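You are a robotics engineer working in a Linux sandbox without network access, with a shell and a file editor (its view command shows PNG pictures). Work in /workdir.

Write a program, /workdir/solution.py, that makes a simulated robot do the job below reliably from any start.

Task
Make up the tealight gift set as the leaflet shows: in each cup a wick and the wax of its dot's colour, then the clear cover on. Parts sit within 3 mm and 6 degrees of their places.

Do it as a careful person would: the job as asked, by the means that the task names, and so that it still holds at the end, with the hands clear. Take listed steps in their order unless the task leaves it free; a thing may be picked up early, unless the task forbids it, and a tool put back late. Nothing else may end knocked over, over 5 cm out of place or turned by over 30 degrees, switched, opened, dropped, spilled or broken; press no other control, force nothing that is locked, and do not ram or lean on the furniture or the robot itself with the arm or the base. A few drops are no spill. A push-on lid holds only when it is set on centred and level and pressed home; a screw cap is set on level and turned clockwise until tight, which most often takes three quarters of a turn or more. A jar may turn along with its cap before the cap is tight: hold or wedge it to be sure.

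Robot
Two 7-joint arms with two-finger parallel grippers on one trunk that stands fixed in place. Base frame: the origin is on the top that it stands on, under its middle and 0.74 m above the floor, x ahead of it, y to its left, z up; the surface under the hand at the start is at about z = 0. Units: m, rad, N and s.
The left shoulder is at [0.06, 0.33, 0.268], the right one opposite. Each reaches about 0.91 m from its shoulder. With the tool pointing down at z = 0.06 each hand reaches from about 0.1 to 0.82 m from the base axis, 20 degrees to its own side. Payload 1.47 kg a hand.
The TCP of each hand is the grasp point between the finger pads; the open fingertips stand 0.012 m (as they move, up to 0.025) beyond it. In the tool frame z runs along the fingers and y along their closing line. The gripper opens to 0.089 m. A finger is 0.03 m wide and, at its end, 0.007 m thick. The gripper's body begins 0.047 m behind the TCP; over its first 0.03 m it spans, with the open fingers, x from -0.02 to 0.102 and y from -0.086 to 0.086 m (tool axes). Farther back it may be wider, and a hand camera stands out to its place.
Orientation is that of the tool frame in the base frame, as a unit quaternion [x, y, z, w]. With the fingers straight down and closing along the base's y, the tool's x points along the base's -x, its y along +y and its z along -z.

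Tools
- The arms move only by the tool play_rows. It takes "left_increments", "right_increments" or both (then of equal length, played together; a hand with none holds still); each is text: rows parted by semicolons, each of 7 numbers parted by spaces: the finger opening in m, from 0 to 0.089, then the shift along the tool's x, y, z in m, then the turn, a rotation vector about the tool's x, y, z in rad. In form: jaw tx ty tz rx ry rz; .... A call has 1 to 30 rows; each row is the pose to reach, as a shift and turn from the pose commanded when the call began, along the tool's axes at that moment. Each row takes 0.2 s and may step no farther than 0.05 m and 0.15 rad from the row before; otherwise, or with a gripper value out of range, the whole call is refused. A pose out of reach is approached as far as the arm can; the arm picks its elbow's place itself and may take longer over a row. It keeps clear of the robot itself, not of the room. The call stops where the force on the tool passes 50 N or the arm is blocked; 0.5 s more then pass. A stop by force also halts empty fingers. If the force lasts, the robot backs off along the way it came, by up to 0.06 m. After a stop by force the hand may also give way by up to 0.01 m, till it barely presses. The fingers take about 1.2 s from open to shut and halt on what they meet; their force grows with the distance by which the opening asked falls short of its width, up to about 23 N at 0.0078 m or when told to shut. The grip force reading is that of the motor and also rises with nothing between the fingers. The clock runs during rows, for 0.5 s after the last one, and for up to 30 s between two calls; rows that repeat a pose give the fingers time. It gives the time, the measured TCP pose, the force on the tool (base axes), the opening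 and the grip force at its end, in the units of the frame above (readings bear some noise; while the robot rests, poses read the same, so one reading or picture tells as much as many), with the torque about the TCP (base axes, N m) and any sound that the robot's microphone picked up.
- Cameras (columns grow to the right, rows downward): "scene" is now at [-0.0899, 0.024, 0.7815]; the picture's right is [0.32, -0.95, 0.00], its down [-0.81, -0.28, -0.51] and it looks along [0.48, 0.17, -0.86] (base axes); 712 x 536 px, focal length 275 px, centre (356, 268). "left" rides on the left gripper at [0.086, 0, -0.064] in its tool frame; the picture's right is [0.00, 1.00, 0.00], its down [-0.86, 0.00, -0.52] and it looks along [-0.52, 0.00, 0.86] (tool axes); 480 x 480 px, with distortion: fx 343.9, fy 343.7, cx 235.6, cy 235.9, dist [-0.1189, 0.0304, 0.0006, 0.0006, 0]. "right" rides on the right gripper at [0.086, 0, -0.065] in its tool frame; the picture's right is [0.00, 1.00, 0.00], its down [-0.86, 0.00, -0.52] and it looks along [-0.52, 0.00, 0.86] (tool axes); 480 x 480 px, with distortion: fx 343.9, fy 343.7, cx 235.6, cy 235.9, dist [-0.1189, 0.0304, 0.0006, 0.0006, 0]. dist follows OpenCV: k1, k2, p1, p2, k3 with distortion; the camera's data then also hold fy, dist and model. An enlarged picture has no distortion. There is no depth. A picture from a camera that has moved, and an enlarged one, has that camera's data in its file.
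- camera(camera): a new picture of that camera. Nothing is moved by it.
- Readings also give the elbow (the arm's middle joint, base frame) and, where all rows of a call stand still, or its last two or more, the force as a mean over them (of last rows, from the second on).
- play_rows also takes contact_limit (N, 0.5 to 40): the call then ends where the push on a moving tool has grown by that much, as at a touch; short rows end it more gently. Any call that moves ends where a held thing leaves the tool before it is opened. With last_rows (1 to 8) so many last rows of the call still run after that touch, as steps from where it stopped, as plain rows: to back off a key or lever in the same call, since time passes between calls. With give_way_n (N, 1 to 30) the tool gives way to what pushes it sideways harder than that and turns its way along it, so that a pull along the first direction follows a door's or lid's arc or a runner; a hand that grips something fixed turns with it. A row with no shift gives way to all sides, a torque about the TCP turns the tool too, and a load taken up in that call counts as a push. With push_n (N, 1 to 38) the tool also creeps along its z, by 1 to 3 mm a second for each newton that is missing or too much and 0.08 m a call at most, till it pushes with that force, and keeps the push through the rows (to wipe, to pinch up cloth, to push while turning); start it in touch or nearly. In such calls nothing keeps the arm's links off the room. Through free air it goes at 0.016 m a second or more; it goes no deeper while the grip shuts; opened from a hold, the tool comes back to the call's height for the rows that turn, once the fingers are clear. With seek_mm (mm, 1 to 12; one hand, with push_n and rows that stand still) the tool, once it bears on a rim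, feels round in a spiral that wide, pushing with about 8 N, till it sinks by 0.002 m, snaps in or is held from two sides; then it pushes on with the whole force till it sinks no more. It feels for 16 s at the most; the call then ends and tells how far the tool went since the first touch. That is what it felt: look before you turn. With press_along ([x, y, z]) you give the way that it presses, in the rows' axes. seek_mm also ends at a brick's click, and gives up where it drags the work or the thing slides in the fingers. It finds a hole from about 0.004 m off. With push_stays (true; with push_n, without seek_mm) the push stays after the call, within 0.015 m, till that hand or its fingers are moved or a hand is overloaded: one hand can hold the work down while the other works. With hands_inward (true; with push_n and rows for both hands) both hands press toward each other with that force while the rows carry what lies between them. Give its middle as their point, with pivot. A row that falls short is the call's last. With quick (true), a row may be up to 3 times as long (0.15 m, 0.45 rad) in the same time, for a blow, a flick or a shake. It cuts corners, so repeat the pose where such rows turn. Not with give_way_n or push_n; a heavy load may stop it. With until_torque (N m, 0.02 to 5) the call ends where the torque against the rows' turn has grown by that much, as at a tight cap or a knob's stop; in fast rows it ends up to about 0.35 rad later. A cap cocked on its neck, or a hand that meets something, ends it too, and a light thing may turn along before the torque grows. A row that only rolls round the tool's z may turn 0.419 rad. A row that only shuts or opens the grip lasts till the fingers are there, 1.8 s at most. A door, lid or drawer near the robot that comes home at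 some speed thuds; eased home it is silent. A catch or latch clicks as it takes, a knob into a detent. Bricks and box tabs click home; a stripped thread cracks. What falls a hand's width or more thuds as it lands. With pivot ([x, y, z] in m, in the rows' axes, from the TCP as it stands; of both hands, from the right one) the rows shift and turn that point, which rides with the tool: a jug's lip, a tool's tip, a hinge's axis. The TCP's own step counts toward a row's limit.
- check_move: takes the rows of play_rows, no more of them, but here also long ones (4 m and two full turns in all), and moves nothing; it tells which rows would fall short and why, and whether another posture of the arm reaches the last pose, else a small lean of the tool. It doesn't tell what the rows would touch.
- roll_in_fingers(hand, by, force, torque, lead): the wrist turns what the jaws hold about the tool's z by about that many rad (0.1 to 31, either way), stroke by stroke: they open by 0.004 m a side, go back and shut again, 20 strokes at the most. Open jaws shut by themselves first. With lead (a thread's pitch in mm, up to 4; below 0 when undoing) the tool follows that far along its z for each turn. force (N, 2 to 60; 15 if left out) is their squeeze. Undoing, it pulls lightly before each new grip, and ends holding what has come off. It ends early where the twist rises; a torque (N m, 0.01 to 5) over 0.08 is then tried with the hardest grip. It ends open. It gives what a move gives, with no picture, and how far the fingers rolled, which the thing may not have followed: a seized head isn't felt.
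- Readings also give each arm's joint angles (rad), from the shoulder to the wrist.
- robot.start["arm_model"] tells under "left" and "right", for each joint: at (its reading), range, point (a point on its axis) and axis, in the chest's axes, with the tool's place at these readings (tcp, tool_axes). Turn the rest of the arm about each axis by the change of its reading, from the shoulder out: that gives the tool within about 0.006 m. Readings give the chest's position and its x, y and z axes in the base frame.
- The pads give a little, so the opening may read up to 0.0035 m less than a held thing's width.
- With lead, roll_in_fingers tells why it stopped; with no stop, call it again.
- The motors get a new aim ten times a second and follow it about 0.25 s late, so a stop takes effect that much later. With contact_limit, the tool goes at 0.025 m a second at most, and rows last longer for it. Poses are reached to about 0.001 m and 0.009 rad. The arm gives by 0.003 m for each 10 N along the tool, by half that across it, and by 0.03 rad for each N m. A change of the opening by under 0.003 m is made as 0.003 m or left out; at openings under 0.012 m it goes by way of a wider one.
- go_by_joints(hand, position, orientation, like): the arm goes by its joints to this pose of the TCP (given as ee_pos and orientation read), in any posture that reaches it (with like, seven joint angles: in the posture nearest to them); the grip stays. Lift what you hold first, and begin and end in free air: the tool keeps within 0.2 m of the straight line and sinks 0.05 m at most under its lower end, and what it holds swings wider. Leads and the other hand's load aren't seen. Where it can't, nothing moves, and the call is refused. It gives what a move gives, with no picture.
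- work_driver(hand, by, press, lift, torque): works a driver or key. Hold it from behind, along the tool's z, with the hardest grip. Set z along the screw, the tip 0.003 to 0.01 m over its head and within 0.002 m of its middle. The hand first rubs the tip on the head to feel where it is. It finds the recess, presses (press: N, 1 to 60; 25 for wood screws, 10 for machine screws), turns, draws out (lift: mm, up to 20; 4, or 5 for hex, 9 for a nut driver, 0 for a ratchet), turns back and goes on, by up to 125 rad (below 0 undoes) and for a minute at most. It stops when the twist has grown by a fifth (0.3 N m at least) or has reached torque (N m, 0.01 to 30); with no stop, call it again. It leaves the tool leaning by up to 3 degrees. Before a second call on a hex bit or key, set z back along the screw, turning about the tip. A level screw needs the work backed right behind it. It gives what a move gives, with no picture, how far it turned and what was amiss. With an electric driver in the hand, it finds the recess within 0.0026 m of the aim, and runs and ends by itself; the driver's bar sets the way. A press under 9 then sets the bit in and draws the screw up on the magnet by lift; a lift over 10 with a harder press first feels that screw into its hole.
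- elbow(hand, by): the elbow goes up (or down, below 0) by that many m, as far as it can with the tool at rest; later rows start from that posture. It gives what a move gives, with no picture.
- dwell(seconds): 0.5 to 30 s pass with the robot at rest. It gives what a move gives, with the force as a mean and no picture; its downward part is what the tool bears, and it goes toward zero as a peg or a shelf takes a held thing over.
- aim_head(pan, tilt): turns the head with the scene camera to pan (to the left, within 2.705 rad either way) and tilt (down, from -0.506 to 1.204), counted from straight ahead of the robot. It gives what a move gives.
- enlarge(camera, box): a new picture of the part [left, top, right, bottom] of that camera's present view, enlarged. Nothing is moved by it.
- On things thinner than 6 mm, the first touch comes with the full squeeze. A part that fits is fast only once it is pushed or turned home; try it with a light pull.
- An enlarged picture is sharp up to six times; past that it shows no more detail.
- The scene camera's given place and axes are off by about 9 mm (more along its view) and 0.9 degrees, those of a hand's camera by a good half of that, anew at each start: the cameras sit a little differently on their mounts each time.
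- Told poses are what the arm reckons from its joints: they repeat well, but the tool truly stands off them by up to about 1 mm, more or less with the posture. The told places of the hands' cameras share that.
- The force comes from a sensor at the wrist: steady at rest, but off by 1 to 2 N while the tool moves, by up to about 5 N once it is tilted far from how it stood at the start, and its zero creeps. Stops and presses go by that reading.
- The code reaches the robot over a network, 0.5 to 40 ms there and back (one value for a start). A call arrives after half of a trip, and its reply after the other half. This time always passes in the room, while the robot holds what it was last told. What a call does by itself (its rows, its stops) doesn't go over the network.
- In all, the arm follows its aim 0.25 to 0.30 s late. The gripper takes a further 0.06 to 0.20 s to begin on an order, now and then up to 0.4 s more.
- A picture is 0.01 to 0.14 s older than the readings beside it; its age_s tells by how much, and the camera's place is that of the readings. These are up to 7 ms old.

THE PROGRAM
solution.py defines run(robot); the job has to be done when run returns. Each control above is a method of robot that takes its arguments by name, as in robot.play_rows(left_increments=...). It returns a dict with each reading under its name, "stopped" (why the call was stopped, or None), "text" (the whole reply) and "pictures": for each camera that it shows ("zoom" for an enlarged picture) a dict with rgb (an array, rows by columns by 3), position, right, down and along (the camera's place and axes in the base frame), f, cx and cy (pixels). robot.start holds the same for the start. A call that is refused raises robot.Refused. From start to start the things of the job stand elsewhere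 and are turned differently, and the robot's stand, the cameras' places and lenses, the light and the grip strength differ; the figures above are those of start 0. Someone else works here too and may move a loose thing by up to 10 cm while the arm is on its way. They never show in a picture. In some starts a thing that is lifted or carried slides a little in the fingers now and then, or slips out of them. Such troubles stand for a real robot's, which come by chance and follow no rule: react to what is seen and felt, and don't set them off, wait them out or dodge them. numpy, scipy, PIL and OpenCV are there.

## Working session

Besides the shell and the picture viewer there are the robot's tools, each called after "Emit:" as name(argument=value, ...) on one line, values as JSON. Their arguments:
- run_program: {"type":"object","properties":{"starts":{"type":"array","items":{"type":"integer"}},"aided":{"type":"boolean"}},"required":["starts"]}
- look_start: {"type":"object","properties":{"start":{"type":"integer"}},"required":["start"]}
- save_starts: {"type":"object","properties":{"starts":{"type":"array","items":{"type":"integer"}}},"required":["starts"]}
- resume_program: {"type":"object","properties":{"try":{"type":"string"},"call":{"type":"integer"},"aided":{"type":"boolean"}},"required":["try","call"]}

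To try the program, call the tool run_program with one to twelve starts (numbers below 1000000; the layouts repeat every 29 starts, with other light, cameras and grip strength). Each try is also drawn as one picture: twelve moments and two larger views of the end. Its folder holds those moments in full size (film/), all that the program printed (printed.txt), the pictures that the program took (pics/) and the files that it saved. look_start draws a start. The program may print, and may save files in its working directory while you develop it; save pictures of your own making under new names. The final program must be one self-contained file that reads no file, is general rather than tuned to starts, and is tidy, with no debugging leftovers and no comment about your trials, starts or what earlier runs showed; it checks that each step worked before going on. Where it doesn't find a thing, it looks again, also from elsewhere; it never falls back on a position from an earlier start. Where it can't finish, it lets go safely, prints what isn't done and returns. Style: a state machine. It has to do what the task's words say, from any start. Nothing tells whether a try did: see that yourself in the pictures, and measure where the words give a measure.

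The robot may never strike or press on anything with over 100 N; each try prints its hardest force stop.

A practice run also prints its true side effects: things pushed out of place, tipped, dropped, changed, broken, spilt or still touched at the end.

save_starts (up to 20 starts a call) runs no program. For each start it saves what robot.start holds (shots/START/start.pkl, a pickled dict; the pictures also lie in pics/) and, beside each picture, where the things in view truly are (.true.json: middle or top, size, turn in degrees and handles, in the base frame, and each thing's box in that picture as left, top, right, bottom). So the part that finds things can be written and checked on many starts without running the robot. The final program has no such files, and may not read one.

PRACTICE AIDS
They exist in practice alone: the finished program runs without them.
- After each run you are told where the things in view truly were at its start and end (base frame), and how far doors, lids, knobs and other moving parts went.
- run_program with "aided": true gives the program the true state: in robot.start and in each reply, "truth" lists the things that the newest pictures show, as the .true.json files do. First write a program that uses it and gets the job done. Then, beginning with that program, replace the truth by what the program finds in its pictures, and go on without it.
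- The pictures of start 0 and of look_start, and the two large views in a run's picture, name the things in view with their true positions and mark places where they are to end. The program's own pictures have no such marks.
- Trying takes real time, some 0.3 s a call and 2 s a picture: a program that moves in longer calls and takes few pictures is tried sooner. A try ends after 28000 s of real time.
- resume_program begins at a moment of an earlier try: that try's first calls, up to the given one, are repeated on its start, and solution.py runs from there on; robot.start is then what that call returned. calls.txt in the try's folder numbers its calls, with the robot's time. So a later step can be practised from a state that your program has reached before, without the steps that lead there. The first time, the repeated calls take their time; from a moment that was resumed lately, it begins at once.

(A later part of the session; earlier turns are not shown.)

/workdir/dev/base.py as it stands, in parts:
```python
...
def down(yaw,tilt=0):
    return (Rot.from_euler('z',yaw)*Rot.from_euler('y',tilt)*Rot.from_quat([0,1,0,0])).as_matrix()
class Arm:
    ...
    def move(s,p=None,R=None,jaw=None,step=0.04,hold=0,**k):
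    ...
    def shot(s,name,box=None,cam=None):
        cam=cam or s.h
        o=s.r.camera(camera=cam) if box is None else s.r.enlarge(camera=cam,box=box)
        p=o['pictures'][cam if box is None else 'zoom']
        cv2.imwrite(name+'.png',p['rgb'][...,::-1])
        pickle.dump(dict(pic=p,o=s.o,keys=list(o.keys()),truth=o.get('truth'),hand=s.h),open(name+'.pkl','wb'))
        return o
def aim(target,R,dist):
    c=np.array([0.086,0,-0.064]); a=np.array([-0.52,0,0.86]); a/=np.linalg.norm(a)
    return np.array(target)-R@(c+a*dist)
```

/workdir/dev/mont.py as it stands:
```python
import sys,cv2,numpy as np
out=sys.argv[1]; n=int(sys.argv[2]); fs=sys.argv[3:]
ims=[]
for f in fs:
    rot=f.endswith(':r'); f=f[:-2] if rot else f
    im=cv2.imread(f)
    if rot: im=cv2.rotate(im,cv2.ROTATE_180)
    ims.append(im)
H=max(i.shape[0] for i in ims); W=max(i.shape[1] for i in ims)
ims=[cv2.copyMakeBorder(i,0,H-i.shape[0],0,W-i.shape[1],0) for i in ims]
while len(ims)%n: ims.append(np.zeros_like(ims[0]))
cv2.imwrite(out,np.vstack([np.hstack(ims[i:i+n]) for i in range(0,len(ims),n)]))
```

```bash
cd /workdir; grep -v '^$' runs/004_start0/printed.txt | grep -v '^stopped' | sed 's/stopped in row.*tool got/STOP/' | cut -c1-200 | head -62; grep TOUCH runs/004_start0/printed.txt; cd runs/004_start0;  python3 ../../dev/mont.py ../../dev/m.png 4 cal{0,1,2,3,4,5,6,7,8,9}.png closed.png closedz.png
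```

```text
right [ 0.3  -0.25  0.25] err mm [-0.2  0.3 -0.9] ang [ 4. -4.  2.] None F [0.2, 0.1, -0.1] w 0.089 0.0 t 2.2 j [0.169, -0.812, 0.117, 2.635, 0.091, 1.312, -2.915]
left [0.2665 0.274  0.1858] err mm [ 0.3  0.2 -0.5] ang [ 2.   1.  -0.3] None F [-0.1, 0.5, 0.6] w 0.089 0.0 t 3.9 j [1.276, -1.03, -0.895, 2.641, -0.522, 1.569, -2.281]
left [0.2663 0.2743 0.1858] err mm [ 0.2  0.2 -0.2] ang [ 2.7  4.  -2.9] None F [-0.2, 0.3, 1.5] w 0.089 0.1 t 6.0 j [0.96, -1.068, -0.806, 2.751, -0.401, 1.398, -1.728]
left [0.266  0.2793 0.1663] err mm [-0.  -0.5  0.3] ang [0.6 1.6 2. ] None F [-0.3, -0.3, 1.6] w 0.089 0.1 t 7.8 j [0.599, -1.178, -0.668, 2.962, -0.347, 1.196, -1.173]
left [0.266  0.2358 0.1614] err mm [ 0.2 -0.5 -0.1] ang [ 4.2 -1.4  3.6] None F [-0.3, -0.1, 0.1] w 0.089 0.1 t 9.0 j [0.789, -0.906, -0.351, 2.906, -0.311, 1.133, -0.866]
left [0.266  0.3153 0.1605] err mm [-0.4  0.4 -0.4] ang [-1.4  0.2 -3.7] None F [-0.3, -0.1, 3.1] w 0.089 0.1 t 10.6 j [0.475, -1.234, -0.991, 2.922, -0.38, 1.243, -1.44]
left [0.2656 0.2743 0.1858] err mm [ 0.2 -0.   0.4] ang [ 1.7 -2.4 -1.3] None F [-0.3, -0.4, 0.5] w 0.089 0.0 t 12.6 j [0.344, -1.374, -0.264, 3.082, -0.134, 1.155, -0.45]
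left [0.2655 0.274  0.1858] err mm [ 0.2 -0.6 -0.3] ang [ 5.9 -3.3  2.5] None F [-0.2, -0.3, -0.6] w 0.089 0.1 t 14.4 j [0.248, -1.403, 0.147, 3.105, 0.058, 1.148, 0.278]
left [0.3145 0.2739 0.1785] err mm [ 1.  -0.1 -0.4] ang [ 0.   0.  -0.4] None F [0.0, 0.0, -0.2] w 0.089 0.2 t 15.7 j [0.161, -0.71, 0.054, 2.791, 0.04, 1.063, 0.18]
left [0.266 0.26  0.244] err mm [0. 0. 0.] ang [-3.8 -0.8 -4.8] None F [-0.4, -0.3, 1.6] w 0.089 0.0 t 18.9 j [0.6, -1.134, -0.433, 2.78, -0.112, 1.34, -1.173]
left [0.2175 0.274  0.1785] err mm [ 0.6 -0.5  0.5] ang [0. 0. 2.] None F [0.0, -0.1, 0.0] w 0.089 0.1 t 22.6 j [0.618, -1.262, -0.239, 2.988, -0.23, 1.412, -2.559]
dict_keys(['stopped', 'text', 'taken', 'truth', 'pictures']) taken
left [0.3  0.18 0.12] err mm [ 0.4  0.2 -1. ] ang [4. 4. 0.] None F [-0.1, -0.1, 0.1] w 0.089 0.0 t 24.1 j [0.805, -0.497, -0.267, 2.831, -0.176, 0.808, -2.449]
left [0.3  0.18 0.06] err mm [0.  0.3 0. ] ang [2. 2. 0.] None F [-0.2, 0.0, 0.0] w 0.089 0.1 t 25.0 j [0.82, -0.295, -0.302, 2.897, -0.171, 0.536, -2.463]
left [0.3  0.18 0.06] err mm [0.  0.4 0.1] ang [0. 0. 0.] None F [-0.2, -0.1, 0.1] w 0.089 0.1 t 26.3 j [0.819, -0.297, -0.302, 2.899, -0.173, 0.534, -2.463]
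left [0.3  0.18 0.06] err mm [0.  0.4 0.1] ang [0. 0. 0.] None F [-0.2, -0.1, 0.2] w 0.089 0.0 t 27.7 j [0.819, -0.297, -0.302, 2.899, -0.173, 0.534, -2.463]
left [0.3003 0.18   0.06  ] err mm [-0.3  0.4  0.1] ang [0. 0. 0.] None F [-0.1, -0.1, 0.1] w 0.089 0.1 t 28.4 j [0.819, -0.297, -0.302, 2.899, -0.173, 0.534, -2.463]
left [0.3006 0.18   0.06  ] err mm [ 0.7 -0.4  0. ] ang [0. 0. 0.] None F [-0.3, -0.1, 0.2] w 0.089 0.1 t 29.1 j [0.82, -0.291, -0.304, 2.894, -0.169, 0.532, -2.464]
left [0.3009 0.18   0.06  ] err mm [ 0.4 -0.3  0. ] ang [0. 0. 0.] None F [-0.4, -0.1, 0.2] w 0.089 0.1 t 29.9 j [0.82, -0.291, -0.304, 2.894, -0.169, 0.532, -2.464]
left [0.3006 0.18   0.06  ] err mm [ 0.7 -0.4  0. ] ang [0. 0. 0.] None F [-0.3, 0.0, 0.4] w 0.089 0.0 t 30.6 j [0.82, -0.291, -0.304, 2.894, -0.169, 0.532, -2.464]
left [0.3003 0.18   0.06  ] err mm [-0.4  0.5 -0.2] ang [0. 0. 0.] None F [-0.3, 0.0, 0.1] w 0.089 0.0 t 31.3 j [0.819, -0.297, -0.302, 2.899, -0.173, 0.532, -2.463]
left [0.3  0.18 0.06] err mm [ 0.   0.4 -0.1] ang [0. 0. 0.] None F [-0.3, -0.1, 0.1] w 0.089 0.1 t 32.1 j [0.819, -0.297, -0.302, 2.899, -0.173, 0.532, -2.463]
left [0.3    0.1803 0.06  ] err mm [-0.1  0.2 -0.1] ang [0. 0. 0.] None F [-0.4, 0.1, 0.2] w 0.089 0.1 t 32.8 j [0.819, -0.297, -0.302, 2.899, -0.173, 0.532, -2.463]
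left [0.3    0.1806 0.06  ] err mm [-0.1 -0.1 -0.1] ang [0. 0. 0.] None F [-0.3, -0.1, 0.2] w 0.089 0.0 t 33.5 j [0.819, -0.297, -0.302, 2.899, -0.173, 0.532, -2.463]
left [0.3    0.1809 0.06  ] err mm [-0.1 -0.4 -0.1] ang [0. 0. 0.] None F [-0.4, -0.1, 0.1] w 0.089 0.0 t 34.3 j [0.819, -0.297, -0.302, 2.899, -0.173, 0.532, -2.463]
left [0.3    0.1803 0.06  ] err mm [-0.1  0.2 -0.1] ang [0. 0. 0.] None F [-0.3, 0.0, 0.1] w 0.089 0.2 t 35.0 j [0.819, -0.297, -0.302, 2.899, -0.173, 0.532, -2.463]
left [0.3  0.18 0.06] err mm [-0.1  0.5 -0.1] ang [0. 0. 0.] None F [-0.4, -0.1, 0.3] w 0.089 0.0 t 35.8 j [0.819, -0.297, -0.302, 2.899, -0.173, 0.532, -2.463]
left [0.3   0.18  0.059] err mm [ 0.1  0.5 -0.2] ang [0. 0. 0.] None F [-0.2, -0.1, 0.3] w 0.089 0.1 t 36.5 j [0.82, -0.291, -0.304, 2.899, -0.171, 0.529, -2.463]
left [0.3   0.18  0.058] err mm [-0.3  0.6 -0.3] ang [0. 0. 0.] None F [-0.2, -0.2, 0.2] w 0.089 0.1 t 37.2 j [0.82, -0.288, -0.304, 2.901, -0.171, 0.524, -2.464]
left [0.3  0.18 0.05] err mm [ 0.4  0.2 -0.1] ang [0. 0. 0.] None F [-0.1, -0.1, 0.2] w 0.089 0.0 t 38.0 j [0.827, -0.25, -0.309, 2.902, -0.162, 0.485, -2.47]
left [0.3  0.18 0.04] err mm [-0.5  0.5  0. ] ang [0. 0. 0.] None F [-0.3, -0.2, 0.4] w 0.089 0.0 t 38.7 j [0.834, -0.208, -0.314, 2.908, -0.152, 0.436, -2.477]
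left [0.2  0.16 0.05] err mm [ 0.   0.8 -0.1] ang [ 0. -4.  2.] None F [-0.2, 0.4, 0.3] w 0.089 0.1 t 39.9 j [0.953, -0.531, -0.112, 3.117, -0.113, 0.553, -2.187]
left [0.2   0.16  0.035] err mm [0.2 0.1 0.2] ang [0. 2. 0.] None F [0.0, -0.1, 0.1] w 0.089 0.0 t 40.6 j [0.958, -0.433, -0.12, 3.119, -0.113, 0.456, -2.19]
left [0.2   0.16  0.035] err mm [0.2 0.1 0.1] ang [0. 0. 0.] None F [-0.1, -0.2, 0.1] w 0.089 0.0 t 42.1 j [0.958, -0.435, -0.12, 3.121, -0.113, 0.454, -2.19]
left [0.2  0.16 0.  ] err mm [ 0.6  0.  13.3] ang [-2.  0.  0.] STOP F [0.1, 0.4, 1.3] w 0.089 0.5 t 44.5 j [0.962, -0.284, -0.127, 3.122, -0.115, 0.302, -2.19]
TOUCH 0.089 [0.2006 0.16   0.0133]
left [0.2006 0.16   0.0133] err mm [0. 0. 0.] ang [0. 0. 0.] None F [0.0, 0.5, 1.0] w 0.089 0.3 t 45.7 j [0.962, -0.284, -0.127, 3.122, -0.117, 0.302, -2.19]
left [0.2   0.16  0.035] err mm [-0.8  0.1  0.1] ang [0. 0. 2.] None F [0.1, 0.0, 0.0] w 0.0602 0.1 t 47.0 j [0.96, -0.44, -0.122, 3.124, -0.115, 0.456, -2.187]
left [0.2   0.16  0.035] err mm [-0.9  0.1  0.1] ang [0. 0. 2.] None F [0.0, -0.1, 0.0] w 0.0602 0.0 t 48.5 j [0.96, -0.438, -0.122, 3.124, -0.115, 0.454, -2.187]
left [0.2  0.16 0.  ] err mm [-0.4 -0.2 22.2] ang [0. 0. 0.] STOP F [-0.2, 0.3, 1.7] w 0.0602 0.0 t 50.3 j [0.963, -0.349, -0.126, 3.126, -0.117, 0.363, -2.185]
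TOUCH 0.06 [0.1996 0.1598 0.0222]
left [0.1996 0.1598 0.0222] err mm [0. 0. 0.] ang [0. 0. 0.] None F [-0.2, 0.3, 1.3] w 0.0602 0.1 t 51.4 j [0.963, -0.349, -0.126, 3.126, -0.119, 0.363, -2.185]
left [0.2   0.16  0.035] err mm [0.5 0.3 0. ] ang [0. 0. 0.] None F [-0.1, -0.1, 0.1] w 0.0445 0.0 t 52.7 j [0.96, -0.435, -0.126, 3.122, -0.119, 0.452, -2.189]
left [0.2   0.16  0.035] err mm [ 0.4  0.3 -0.1] ang [0. 0. 0.] None F [-0.1, -0.1, 0.2] w 0.0445 0.1 t 54.2 j [0.96, -0.435, -0.126, 3.122, -0.119, 0.452, -2.189]
left [0.2  0.16 0.  ] err mm [ 0.1 -0.4 24.8] ang [0. 0. 2.] STOP F [-0.3, 0.0, 1.1] w 0.0445 0.0 t 55.9 j [0.962, -0.365, -0.127, 3.124, -0.12, 0.38, -2.187]
TOUCH 0.045 [0.2001 0.1596 0.0248]
left [0.2001 0.1596 0.0248] err mm [0. 0. 0.] ang [-0. -0. -2.] None F [0.2, -0.2, 0.8] w 0.0448 0.1 t 57.0 j [0.962, -0.367, -0.127, 3.124, -0.12, 0.38, -2.185]
left [0.2   0.16  0.035] err mm [-0.3  0.8 -0.1] ang [-0. -0. -2.] None F [-0.1, -0.1, 0.1] w 0.0355 0.0 t 57.9 j [0.96, -0.438, -0.126, 3.126, -0.12, 0.452, -2.187]
left [0.2   0.16  0.035] err mm [-0.3  0.7 -0.2] ang [-0. -0. -2.] None F [-0.2, 0.0, -0.1] w 0.0355 0.0 t 59.4 j [0.96, -0.438, -0.126, 3.126, -0.12, 0.452, -2.187]
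left [0.2  0.16 0.  ] err mm [ 0.1  0.6 25.9] ang [-0. -0. -2.] STOP F [-0.1, 0.1, 0.6] w 0.0355 0.0 t 60.9 j [0.962, -0.375, -0.129, 3.126, -0.122, 0.389, -2.185]
TOUCH 0.036 [0.2001 0.1606 0.0259]
left [0.2001 0.1606 0.0259] err mm [ 0.  -0.1  0. ] ang [0. 0. 0.] None F [-0.1, 0.1, 0.4] w 0.0355 0.0 t 62.1 j [0.962, -0.375, -0.129, 3.126, -0.122, 0.387, -2.185]
left [0.2   0.16  0.035] err mm [0.  0.4 0.1] ang [-0. -2.  0.] None F [-0.2, -0.1, 0.1] w 0.0195 0.0 t 63.4 j [0.962, -0.436, -0.127, 3.124, -0.122, 0.452, -2.187]
left [0.2   0.16  0.035] err mm [0.  0.4 0. ] ang [0. 0. 0.] None F [0.0, -0.1, 0.0] w 0.0195 0.0 t 64.9 j [0.962, -0.436, -0.127, 3.124, -0.122, 0.452, -2.187]
left [0.2  0.16 0.  ] err mm [ 0.1  0.1 26.5] ang [0. 0. 0.] STOP F [-0.3, -0.3, 1.0] w 0.0195 0.1 t 66.4 j [0.963, -0.379, -0.129, 3.126, -0.124, 0.393, -2.185]
TOUCH 0.02 [0.2001 0.1601 0.0265]
left [0.2001 0.1601 0.0265] err mm [ 0.  -0.1  0. ] ang [0. 0. 0.] None F [-0.4, 0.0, 0.5] w 0.0195 0.0 t 67.5 j [0.963, -0.379, -0.129, 3.126, -0.124, 0.393, -2.185]
left [0.2   0.16  0.035] err mm [-0.2  0.2 -0.6] ang [0. 0. 0.] None F [-0.3, 0.0, 0.1] w 0.0093 0.0 t 68.8 j [0.963, -0.433, -0.129, 3.124, -0.122, 0.449, -2.185]
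left [0.2   0.16  0.035] err mm [-0.2  0.3 -0.7] ang [0. 0. 0.] None F [-0.2, 0.0, 0.2] w 0.0093 0.0 t 70.3 j [0.963, -0.433, -0.129, 3.124, -0.122, 0.449, -2.185]
left [0.2  0.16 0.  ] err mm [ 0.1 -0.4 26.2] ang [-0. -2.  0.] STOP F [-0.1, 0.0, 0.8] w 0.0093 0.0 t 71.8 j [0.965, -0.375, -0.131, 3.122, -0.124, 0.391, -2.183]
TOUCH 0.01 [0.2001 0.1596 0.0262]
left [0.2001 0.1596 0.0262] err mm [-0.1  0.1  0. ] ang [0. 0. 0.] None F [-0.1, 0.1, 0.5] w 0.0093 0.0 t 73.0 j [0.965, -0.375, -0.131, 3.124, -0.124, 0.391, -2.183]
TOUCH 0.089 [0.2006 0.16   0.0133]
TOUCH 0.06 [0.1996 0.1598 0.0222]
TOUCH 0.045 [0.2001 0.1596 0.0248]
TOUCH 0.036 [0.2001 0.1606 0.0259]
TOUCH 0.02 [0.2001 0.1601 0.0265]
TOUCH 0.01 [0.2001 0.1596 0.0262]
TOUCH 0.0 [0.1999 0.1603 0.0255]
```

View /workdir/dev/m.png

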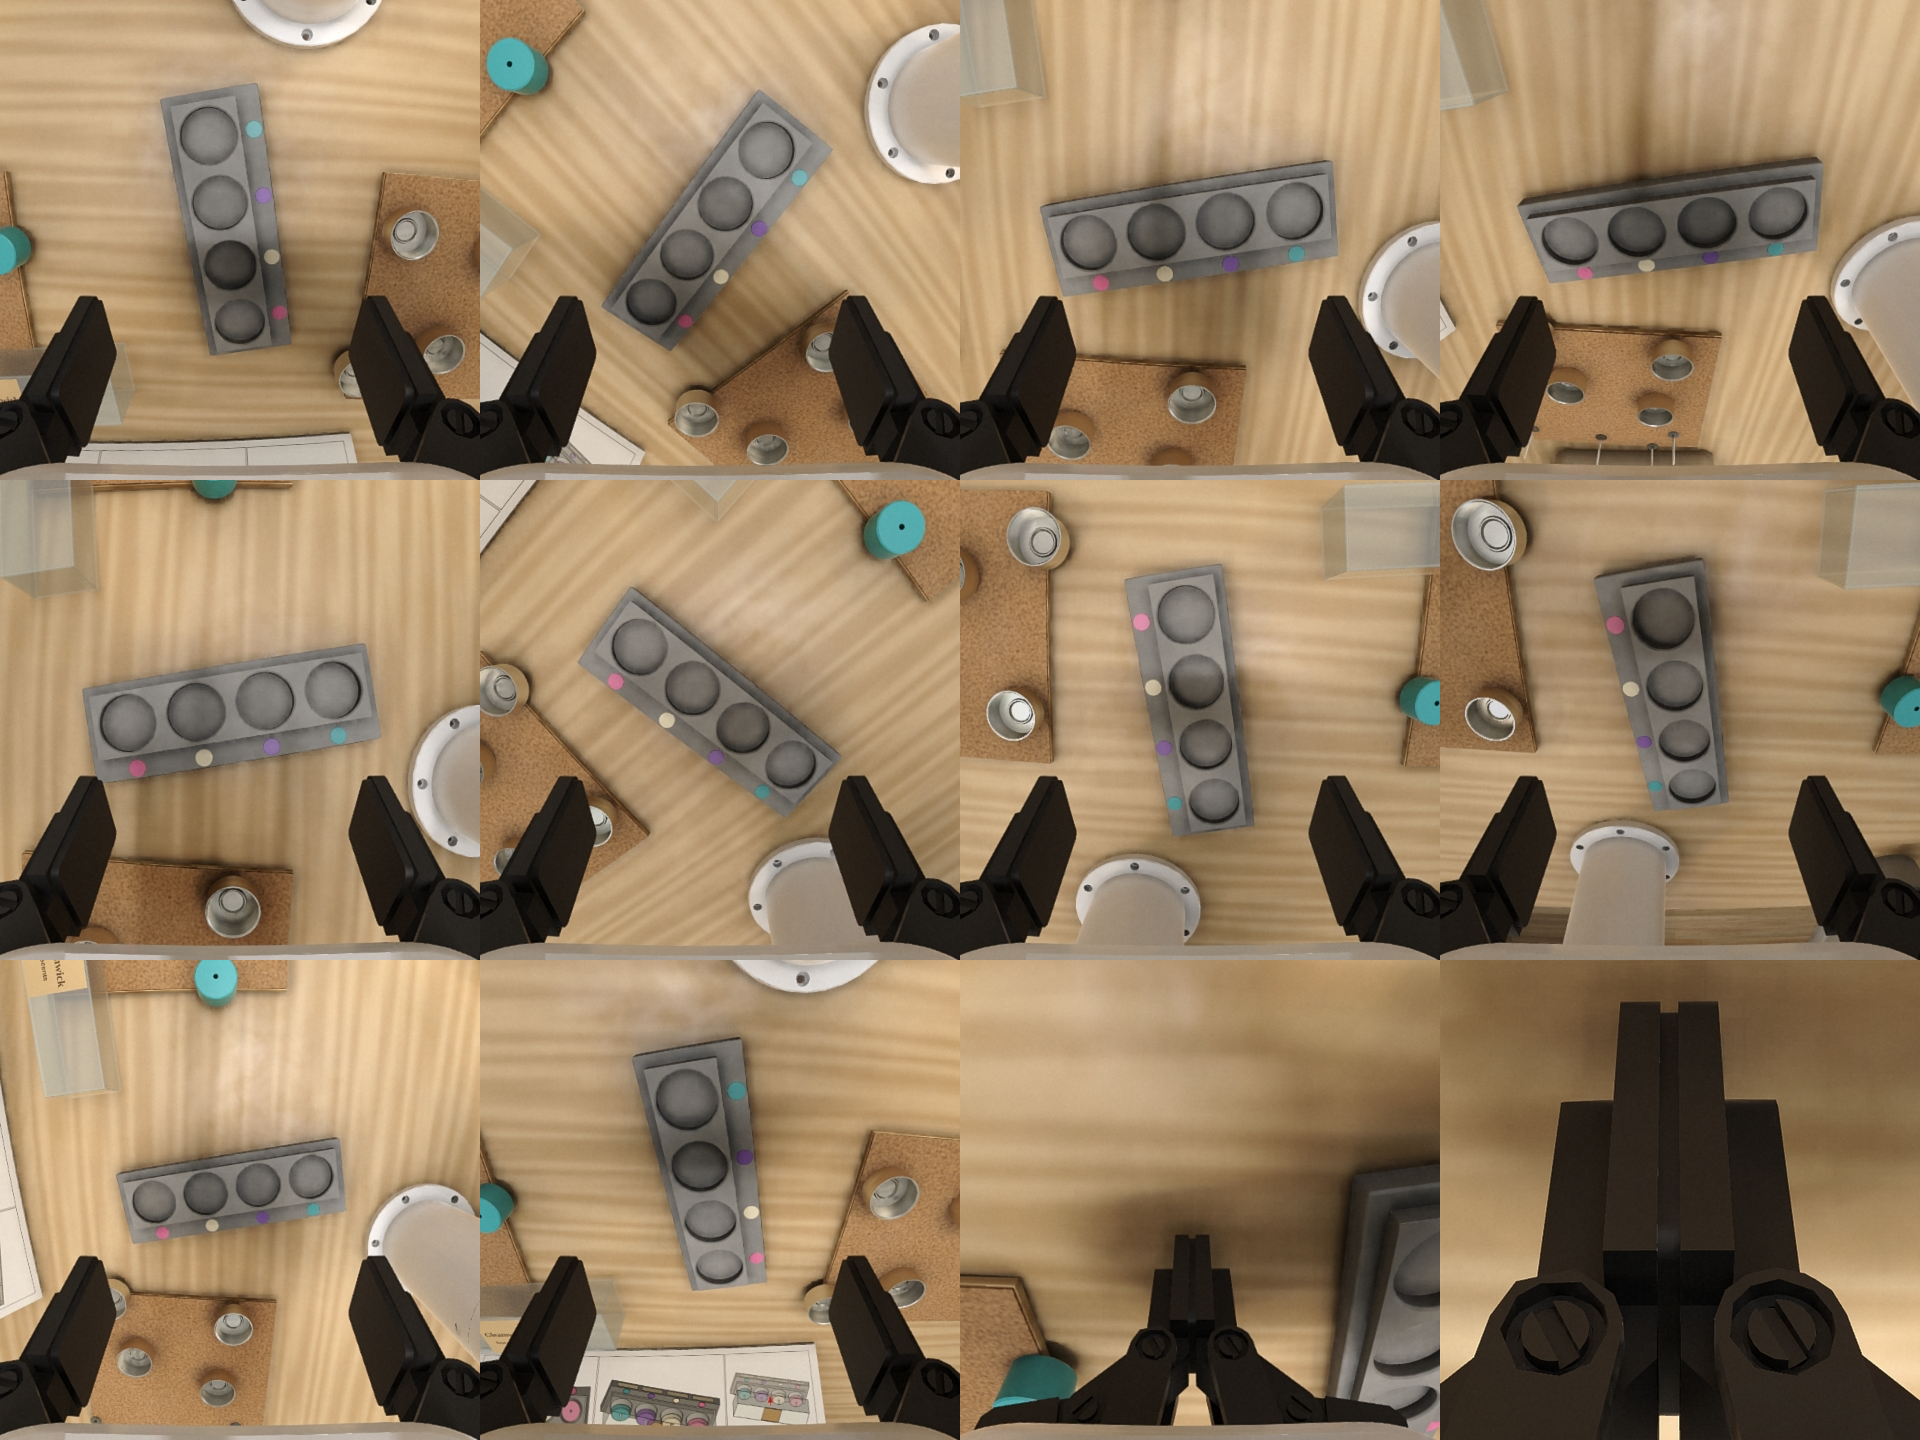

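```bash
cd /workdir; cat > dev/vis.py <<'E'
import numpy as np, cv2, pickle
from scipy.spatial.transform import Rotation as Rot
from scipy.optimize import least_squares
from scipy import ndimage as ndi
np.set_printoptions(precision=4, suppress=True, linewidth=200)
class View:
    def __init__(s,p):
        s.rgb=p['rgb']; s.p0=np.array(p['position'],float)
        M=np.stack([p['right'],p['down'],p['along']],1); u,_,vt=np.linalg.svd(M); s.R0=u@vt
        s.f=p['f']; s.fy=p.get('fy',p['f']); s.cx=p['cx']; s.cy=p['cy']; s.dist=np.array(p.get('dist',np.zeros(5)),float)
        s.img=cv2.GaussianBlur(s.rgb.astype(np.float32),(0,0),0.7)
        s.set(np.zeros(6))
    def set(s,c):
        s.p=s.p0+s.R0@c[:3]; s.R=s.R0@Rot.from_rotvec(c[3:6]).as_matrix()
    def proj(s,P):
        q=(np.asarray(P)-s.p)@s.R; x=q[...,0]/q[...,2]; y=q[...,1]/q[...,2]
        k1,k2,p1,p2,k3=s.dist; r=x*x+y*y; g=1+r*(k1+r*(k2+r*k3))
        return np.stack([s.f*(x*g+2*p1*x*y+p2*(r+2*x*x))+s.cx, s.fy*(y*g+p1*(r+2*y*y)+2*p2*x*y)+s.cy],-1)
    def ray(s,uv):
        K=np.array([[s.f,0,s.cx],[0,s.fy,s.cy],[0,0,1]])
        n=cv2.undistortPointsIter(np.array(uv,float).reshape(-1,1,2),K,s.dist,None,None,(3,30,1e-9)).reshape(-1,2)
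        d=np.c_[n,np.ones(len(n))]@s.R.T; return d/np.linalg.norm(d,axis=1,keepdims=True)
    def hit(s,uv,z):
        d=s.ray(uv); return s.p+d*((z-s.p[2])/d[:,2])[:,None]
def load(f):
    d=pickle.load(open(f,'rb')); v=View(d['pic'] if 'pic' in d else list(d['pictures'].values())[0]); v.d=d; return v
def ortho(v,c,yaw,z,w,h,res):
    xs=np.arange(-w/2,w/2,res); ys=np.arange(h/2,-h/2,-res); X,Y=np.meshgrid(xs,ys)
    P=np.stack([c[0]+X*np.cos(yaw)-Y*np.sin(yaw),c[1]+X*np.sin(yaw)+Y*np.cos(yaw),np.full_like(X,z)],-1)
    uv=v.proj(P).astype(np.float32); return cv2.remap(v.rgb,uv[...,0],uv[...,1],cv2.INTER_CUBIC)
def edges(v,P,T,rng):
    uv=v.proj(P); t=v.proj(P+T*1e-4)-uv; t/=np.linalg.norm(t,axis=1,keepdims=True); n=np.stack([t[:,1],-t[:,0]],1)
    s=np.arange(-rng,rng+.01,0.25); G=(uv[:,None]+n[:,None]*s[None,:,None]).astype(np.float32)
    pr=np.stack([ndi.map_coordinates(v.img[...,k],[G[...,1],G[...,0]],order=1,mode='nearest') for k in range(3)],-1)
    g=np.linalg.norm(ndi.gaussian_filter1d(pr,2.5,axis=1,order=1),axis=2)*4
    k=np.clip(g.argmax(1),1,len(s)-2); i=np.arange(len(P)); a,b,c=g[i,k-1],g[i,k],g[i,k+1]
    off=s[k]+0.25*np.clip(0.5*(a-c)/(a-2*b+c-1e-9),-1,1)
    ok=(k>1)&(k<len(s)-2)&(b>3)&(uv.min(1)>rng+2)&(uv.max(1)<477-rng)&(pr.max(2).min(1)>30)
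    return uv+n*off[:,None],n,ok,b
E
cat > dev/t1.py <<'E'
import sys; sys.path.insert(0,'dev')
from vis import *
V=[load(f'runs/004_start0/cal{i}.pkl') for i in range(10)]+[load(f'runs/004_start0/calz{i}.pkl') for i in range(1,11)]
# dots by colour
def dot(v,P):
    uv=v.proj(P); return uv
ims=[ortho(v,[0.266,0.274],np.radians(-171),0.024,0.25,0.1,0.0003) for v in V[:6]]
cv2.imwrite('dev/m.png',np.vstack([np.hstack(ims[i:i+2]) for i in (0,2,4)])[...,::-1])
for v in V[:3]+V[10:13]: print(v.p0,v.f,v.cx,v.cy,v.d['o']['left_ee_pos'])
E
python3 dev/t1.py
```

```text
[0.2044 0.2752 0.2717] 343.9 235.6 235.9 [0.2668, 0.2742, 0.1853]
[0.2233 0.2303 0.272 ] 343.9 235.6 235.9 [0.2665, 0.2745, 0.1856]
[0.2669 0.217  0.2529] 343.9 235.6 235.9 [0.266, 0.2788, 0.1666]
[0.2044 0.2752 0.2718] 667.1 231.2 231.7 [0.2668, 0.2742, 0.1853]
[0.2233 0.2303 0.272 ] 667.1 231.2 231.7 [0.2665, 0.2745, 0.1856]
[0.2669 0.2171 0.2529] 667.1 231.2 231.7 [0.266, 0.2788, 0.1666]
```

View /workdir/dev/m.png

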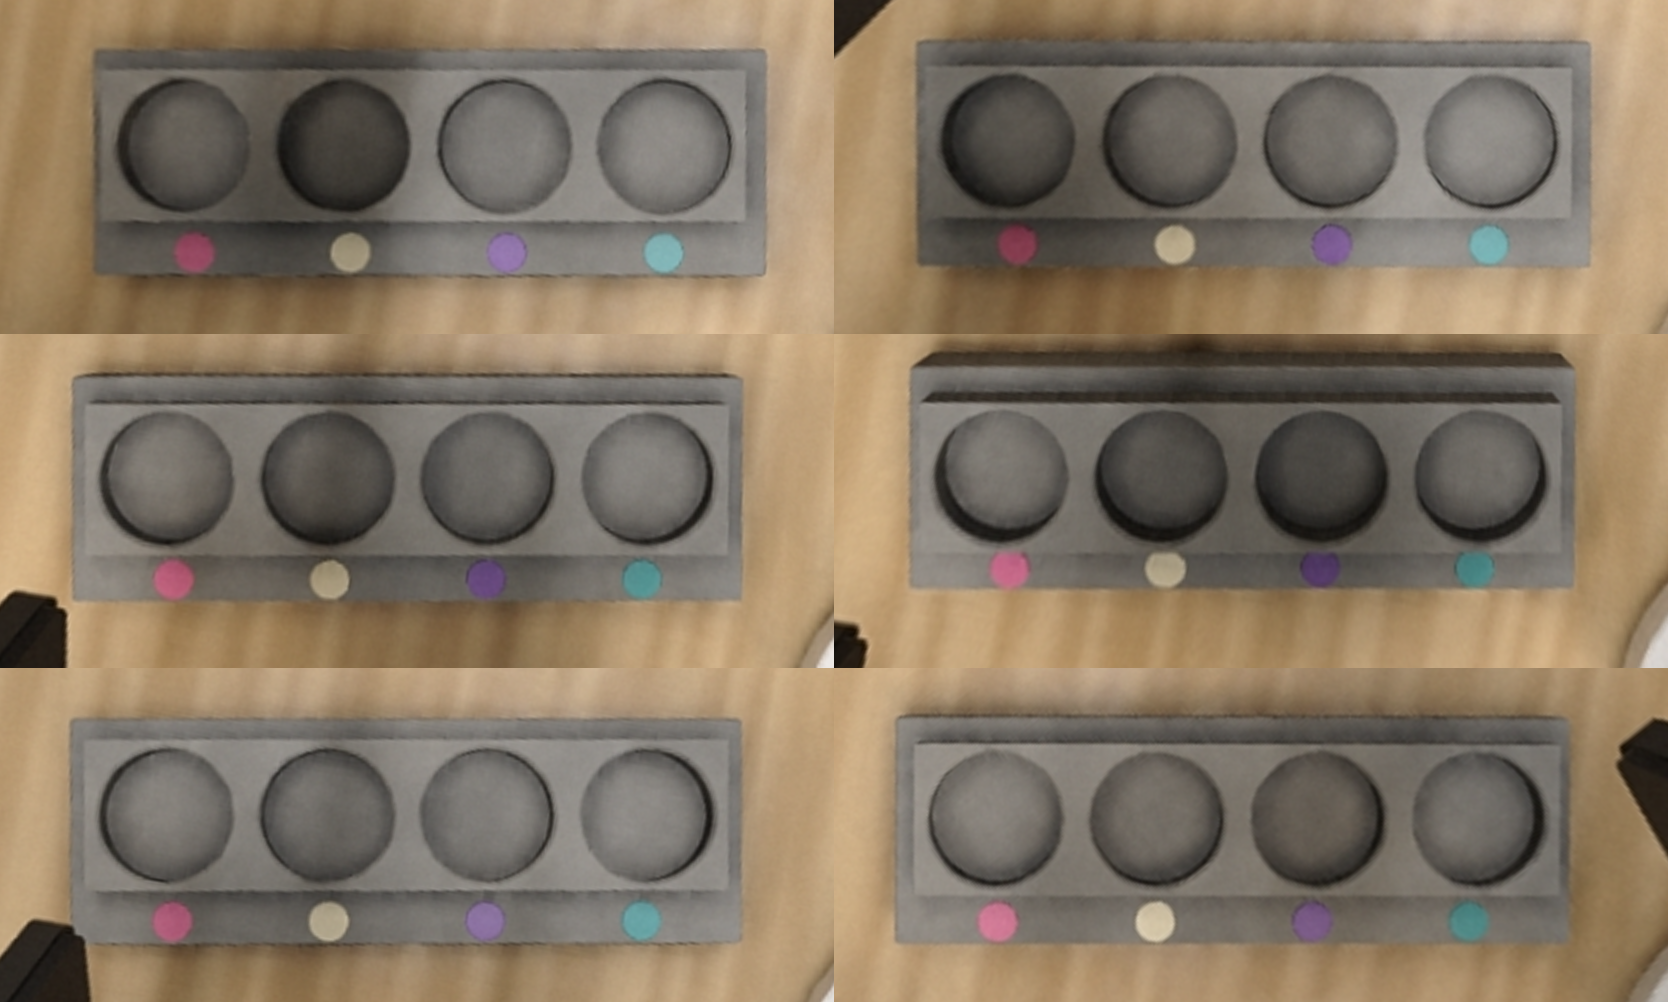

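```bash
cd /workdir; cat > dev/t2.py <<'E'
import sys; sys.path.insert(0,'dev')
from vis import *
V=[load(f'runs/004_start0/cal{i}.pkl') for i in range(10)]+[load(f'runs/004_start0/calz{i}.pkl') for i in range(1,11)]
obs=[]
yaw=np.radians(-171); ex=np.array([np.cos(yaw),np.sin(yaw),0]); ey=np.array([-ex[1],ex[0],0])
P0=np.array([np.array([0.266,0.274,0.016])+ex*(i-1.5)*0.05-ey*0.028 for i in range(4)])
for vi,v in enumerate(V):
    lab=cv2.cvtColor(v.rgb,cv2.COLOR_RGB2LAB).astype(float)
    for k in range(4):
        u=v.proj(P0[k]); r=v.f*0.006/0.26
        if u.min()<3*r or u.max()>480-3*r: continue
        # search best disc
        best=None
        ch=cv2.GaussianBlur(lab,(0,0),r*0.4)
        tgt={0:(175,128),1:(128,148),2:(155,100),3:(103,123)}[k]
        Y,X=np.mgrid[:480,:480]; m=(X-u[0])**2+(Y-u[1])**2<(r*2.2)**2
        ring=cv2.GaussianBlur(lab,(0,0),r*1.2)
        sc={0:ch[...,1]-ring[...,1],1:ch[...,0]-ring[...,0],2:-(ch[...,2]-ring[...,2]),3:-(ch[...,1]-ring[...,1])}[k]
        sc=np.where(m,sc,-99); y,x=np.unravel_index(sc.argmax(),sc.shape)
        c=v.hit([[x,y]],0.016)[0]; rad=0.006
        a=np.linspace(0,2*np.pi,40,endpoint=False); U=np.c_[np.cos(a),np.sin(a),0*a]; T=np.c_[-np.sin(a),np.cos(a),0*a]
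        for it in range(3):
            e,n,ok,b=edges(v,c+rad*U,T,3 if it else 4)
            f=lambda q:((v.proj(np.r_[q[:2],0.016]+q[2]*U)-e)*n).sum(1)[ok]
            s=least_squares(f,[c[0],c[1],rad],loss='cauchy',f_scale=0.3,x_scale=1e-3); c[:2]=s.x[:2]; rad=s.x[2]
        obs.append((vi,k,v.proj(c),rad,np.median(abs(s.fun))))
f0=[(v.f,v.fy) for v in V]
for mode in ['he','he+f']:
    def res(q):
        for v,f in zip(V,f0):
            v.set(q[:6]); k=1+q[18]*(mode=='he+f'); v.f=f[0]*k; v.fy=f[1]*k
        P=q[6:18].reshape(4,3)
        return np.concatenate([(V[vi].proj(P[k])-u)*344/V[vi].f for vi,k,u,_,_ in obs])
    s=least_squares(res,np.r_[np.zeros(6),P0.ravel(),0],loss='cauchy',f_scale=0.5,x_scale=1e-3)
    P=s.x[6:18].reshape(4,3)
    print(mode,s.x[:6],s.x[18],'\n',P,np.linalg.norm(np.diff(P,axis=0),axis=1),np.median(abs(s.fun)))
    r=s.fun.reshape(-1,2)
    for vi in range(20): print(vi,r[[o[0]==vi for o in obs]].ravel().round(2))
E
python3 dev/t2.py
```

```text
he [ 0.001  -0.0003 -0.0121 -0.0071  0.0056  0.0065] 0.0 
 [[0.3382 0.3149 0.0161]
 [0.2878 0.3072 0.016 ]
 [0.2373 0.2998 0.016 ]
 [0.1868 0.2921 0.016 ]] [0.051 0.051 0.051] 0.13261060646265072
0 [-0.15  0.99  0.07  0.84  0.27  0.58  0.35  0.43]
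1 [-0.    0.08 -0.08  0.27 -0.4   0.02  0.17  0.36]
2 [-0.06  0.03  0.11 -0.18  0.07 -0.31  0.09 -0.27]
3 [ 0.29  0.05  0.32  0.1   0.61  0.55  0.26 -0.23]
4 [-0.13 -0.44  0.11 -0.46  0.2   0.05  0.11 -0.05]
5 [ 0.    0.28 -0.01  0.29  0.06 -0.08  0.07  0.01]
6 [-0.41  0.54 -0.33  0.38  0.17 -0.    0.17 -0.01]
7 [ 0.   -0.01  0.09  0.02  0.03  0.3   0.37  0.21]
8 [-0.03  0.06  0.12  0.05  0.28  0.08  0.15 -0.08]
9 [-0.   -0.17  0.27 -0.09 -0.49 -0.05  0.31 -0.06]
10 [-0.11  0.4  -0.1   0.51  0.39  0.34]
11 [-0.44 -0.04 -0.33  0.12 -0.26  0.04  0.01  0.27]
12 [-0.11 -0.46 -0.08 -0.45 -0.02 -0.41]
13 [-0.09 -0.02 -0.01 -0.01 -0.11 -0.29]
14 [-0.04 -0.53  0.01 -0.06]
15 [-0.06 -0.   -0.26  0.09 -0.21 -0.28]
16 [-0.69  0.19 -0.46  0.1  -0.33 -0.11  0.01  0.02]
17 [-0.16 -0.04 -0.07 -0.18 -0.32  0.1  -0.06  0.06]
18 [-0.03 -0.24 -0.14 -0.26  0.03 -0.31 -0.13 -0.12]
19 [ 0.14 -0.45  0.15 -0.31  0.49 -0.2 ]
he+f [ 0.001  -0.0003 -0.0123 -0.0072  0.0055  0.0066] 0.010679850214846468 
 [[0.3375 0.3145 0.016 ]
 [0.2875 0.3069 0.016 ]
 [0.2376 0.2995 0.016 ]
 [0.1876 0.2919 0.0159]] [0.0505 0.0505 0.0505] 0.12983404855194233
0 [-0.1   0.97  0.07  0.81  0.25  0.57  0.35  0.44]
1 [-0.01  0.1  -0.08  0.27 -0.41  0.01  0.15  0.33]
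2 [-0.09  0.03  0.09 -0.17  0.06 -0.3   0.1  -0.29]
3 [ 0.23 -0.    0.3   0.1   0.62  0.54  0.3  -0.32]
4 [-0.13 -0.4   0.11 -0.46  0.19  0.04  0.1  -0.03]
5 [ 0.    0.25 -0.01  0.28  0.06 -0.08  0.09  0.02]
6 [-0.41  0.55 -0.32  0.38  0.16  0.    0.13  0.01]
7 [0.04 0.02 0.09 0.03 0.01 0.3  0.31 0.21]
8 [-0.06  0.06  0.11  0.05  0.28  0.08  0.17 -0.1 ]
9 [ 0.08 -0.2   0.29 -0.11 -0.5  -0.05  0.29 -0.02]
10 [-0.06  0.37 -0.09  0.49  0.37  0.33]
11 [-0.43 -0.03 -0.33  0.11 -0.27  0.03 -0.03  0.26]
12 [-0.12 -0.47 -0.09 -0.44 -0.02 -0.4 ]
13 [-0.13 -0.08 -0.02 -0.01 -0.1  -0.29]
14 [-0.04 -0.53 -0.   -0.06]
15 [-0.06 -0.01 -0.25  0.09 -0.2  -0.28]
16 [-0.67  0.23 -0.45  0.11 -0.34 -0.11 -0.02  0.02]
17 [-0.09  0.03 -0.06 -0.16 -0.34  0.1  -0.11  0.06]
18 [-0.05 -0.25 -0.14 -0.26  0.03 -0.31 -0.11 -0.15]
19 [ 0.21 -0.49  0.17 -0.34  0.47 -0.2 ]
```

```bash
cd /workdir; cat > dev/t3.py <<'E'
import sys; sys.path.insert(0,'dev')
from vis import *
V=[load(f'runs/004_start0/cal{i}.pkl') for i in range(10)]+[load(f'runs/004_start0/calz{i}.pkl') for i in range(1,11)]+[load('runs/003_start0/'+n+'.pkl') for n in ['holder','holderz','holder2','holder2z']]
he=np.array([ 0.001,-0.0003,-0.0121,-0.0071,0.0056,0.0065])
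names='pitch rp zt dy rd zb bl by0 by1 pl pw'.split()
g0=np.array([0.051,0.0215,0.024,-0.034,0.0063,0.016,0.11,-0.042,0.032,0.102,0.024])
def circ(c,r,n):
    a=np.linspace(0,2*np.pi,n,endpoint=False); return np.array(c)+r*np.c_[np.cos(a),np.sin(a),0*a],np.c_[-np.sin(a),np.cos(a),0*a]
def line(a,b,n):
    a=np.array(a);b=np.array(b); t=np.linspace(.06,.94,n)[:,None]; return a+(b-a)*t,np.tile((b-a)/np.linalg.norm(b-a),(n,1))
def rect(x,y0,y1,z): 
    c=[(-x,y0,z),(x,y0,z),(x,y1,z),(-x,y1,z)]; return [line(c[i],c[(i+1)%4],30 if i%2==0 else 12) for i in range(4)]
def model(g):
    pitch,rp,zt,dy,rd,zb,bl,by0,by1,pl,pw=g
    L=[circ(((i-1.5)*pitch,0,zt),rp,40) for i in range(4)]+[circ(((i-1.5)*pitch,dy,zb),rd,24) for i in range(4)]+rect(bl,by0,by1,zb)+rect(pl,-pw,pw,zt)
    return np.vstack([l[0] for l in L]),np.vstack([l[1] for l in L]),np.concatenate([[i]*len(l[0]) for i,l in enumerate(L)])
def world(g,h):
    P,T,I=model(g); R=Rot.from_euler('z',h[2]).as_matrix(); return P@R.T+[h[0],h[1],0],T@R.T,I
yaw=np.radians(-171.4)
h=np.array([0.2625-0.034*np.sin(yaw),0.3035+0.034*np.cos(yaw),yaw]); g=g0.copy(); dv=np.zeros((len(V),3))
for it,rng in enumerate([4,3,2,2,1.5,1.5]):
    for v,d in zip(V,dv): v.set(he); v.p=v.p+d
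    P,T,I=world(g,h); E=[edges(v,P,T,rng*v.f/344*(1 if v.f<700 else 1.2)) for v in V]
    def res(q):
        P,T,I=world(q[9:20],q[6:9]); out=[]
        for v,d,(e,n,ok,b) in zip(V,q[20:].reshape(-1,3),E):
            v.set(q[:6]); v.p=v.p+d; out.append(((v.proj(P)-e)*n).sum(1)[ok]*(344/v.f)**.5)
        return np.concatenate(out+[q[20:]/0.0003*0.5])
    s=least_squares(res,np.r_[he,h,g,dv.ravel()],loss='cauchy',f_scale=0.3,x_scale=1e-3,max_nfev=8)
    he,h,g,dv=s.x[:6],s.x[6:9],s.x[9:20],s.x[20:].reshape(-1,3)
    print(he,h,dict(zip(names,(g*1000).round(2).tolist())),np.median(abs(s.fun)))
print((dv*1000).round(2).T)
ims=[]
for v in V[-3:]:
    im=cv2.resize(v.rgb,None,fx=1.3,fy=1.3)
    for u in v.proj(world(g,h)[0]): cv2.circle(im,tuple(((u+.5)*1.3-.5).round().astype(int).tolist()),1,(255,0,0),-1)
    ims.append(im)
cv2.imwrite('dev/m.png',np.hstack(ims)[...,::-1])
E
time python3 dev/t3.py
cat dev/base.py > solution.py; cat >> solution.py <<'E'
def look_at(eye_dir,target,dist,up=(0,0,1)):
    # tool pose so that camera looks along eye_dir at target
    a=np.array(eye_dir,float); a/=np.linalg.norm(a)
    yaw=np.arctan2(a[1],a[0]); el=np.arccos(-a[2])
    R=down(yaw,0.544-el)
    return aim(target,R,dist),R
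def run(robot):
    L=Arm(robot,'left'); R=Arm(robot,'right')
    L.move([0.3,0.4,0.25],down(0))
    R.move([0.32,-0.075,0.12],down(0),jaw=0.06)
    R.move([0.32,-0.075,0.052]); R.shot('wax_pre')
    R.move([0.32,-0.075,0.033+0.0255-0.008]); R.move(jaw=0.033); R.move(hold=2); R.move(jaw=0.0); R.move(hold=2)
    R.move([0.32,-0.075,0.12]); R.shot('wax_in'); R.shot('wax_inz',[140,200,340,400])
    R.move([0.30,-0.0,0.22],down(1.57,0))
    R.move([0.30,0.05,0.22],down(1.57,-1.3))
    tgt=R.p+R.R[:,2]*0.04
    p,Rr=look_at([0,-1,-0.15],tgt,0.16); print(p)
    L.move(p+[0,0.05,0.03],Rr); L.move(p,Rr); L.shot('under'); L.shot('underz',[160,160,320,320])
    R.move(R.cp,down(1.57-0.5,-1.3));  L.shot('under2'); L.shot('under2z',[160,160,320,320])
    R.move(R.cp,down(1.57,-0.6)); L.shot('under3')
    R.move(R.cp,down(0,0)); L.shot('side'); L.shot('sidez',[140,140,380,380])
E
```

```text
[ 0.0007  0.0005 -0.0127 -0.005   0.0063  0.0064] [ 0.2676  0.2696 -2.9914] {'pitch': 51.09, 'rp': 21.19, 'zt': 22.64, 'dy': -34.6, 'rd': 6.29, 'zb': 15.85, 'bl': 109.76, 'by0': -41.58, 'by1': 31.94, 'pl': 102.34, 'pw': 23.99} 0.24681886659769348
[ 0.0002  0.0008 -0.0128 -0.0037  0.0086  0.0031] [ 0.2676  0.2695 -2.9876] {'pitch': 51.12, 'rp': 21.23, 'zt': 22.41, 'dy': -34.62, 'rd': 6.29, 'zb': 15.62, 'bl': 109.85, 'by0': -41.62, 'by1': 31.96, 'pl': 102.53, 'pw': 24.03} 0.22698435427949779
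[ 0.0001  0.0009 -0.0128 -0.0034  0.0089  0.0018] [ 0.2676  0.2695 -2.9863] {'pitch': 51.1, 'rp': 21.22, 'zt': 22.5, 'dy': -34.61, 'rd': 6.28, 'zb': 15.72, 'bl': 109.81, 'by0': -41.6, 'by1': 31.94, 'pl': 102.54, 'pw': 24.03} 0.2158569017096629
[ 0.0001  0.0009 -0.0128 -0.0034  0.0089  0.002 ] [ 0.2676  0.2695 -2.9864] {'pitch': 51.1, 'rp': 21.22, 'zt': 22.49, 'dy': -34.61, 'rd': 6.28, 'zb': 15.71, 'bl': 109.81, 'by0': -41.6, 'by1': 31.94, 'pl': 102.54, 'pw': 24.03} 0.2160205850491531
[ 0.0001  0.0009 -0.0129 -0.0032  0.009   0.0016] [ 0.2676  0.2695 -2.986 ] {'pitch': 51.11, 'rp': 21.22, 'zt': 22.56, 'dy': -34.61, 'rd': 6.28, 'zb': 15.78, 'bl': 109.83, 'by0': -41.61, 'by1': 31.94, 'pl': 102.55, 'pw': 24.04} 0.18261271298787607
[ 0.0001  0.0009 -0.0129 -0.0032  0.009   0.0015] [ 0.2676  0.2695 -2.986 ] {'pitch': 51.11, 'rp': 21.22, 'zt': 22.58, 'dy': -34.61, 'rd': 6.28, 'zb': 15.8, 'bl': 109.83, 'by0': -41.61, 'by1': 31.94, 'pl': 102.55, 'pw': 24.04} 0.18226140163328328
[[ 0.39  0.11 -0.09 -0.26 -0.15 -0.09 -0.31 -0.06  0.13  0.04  0.09  0.13 -0.01 -0.04 -0.06  0.17 -0.1   0.09  0.33 -0.2  -0.01 -0.16  0.34  0.24]
 [ 0.12 -0.03 -0.29 -0.07 -0.33  0.1   0.31 -0.    0.08  0.31 -0.02 -0.28 -0.47 -0.04 -0.5   0.06  0.5   0.13 -0.01  0.15  0.05 -0.06 -0.48 -0.29]
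 [ 0.14 -0.01  0.01 -0.03  0.07 -0.34 -0.69 -0.28  0.12 -0.51  0.3   0.27 -0.01 -0.14  0.18 -0.11 -0.28 -0.15  0.08 -0.35  0.73  0.78  0.89  0.85]]
real	0m19.691s
user	0m27.297s
sys	0m0.712s
```

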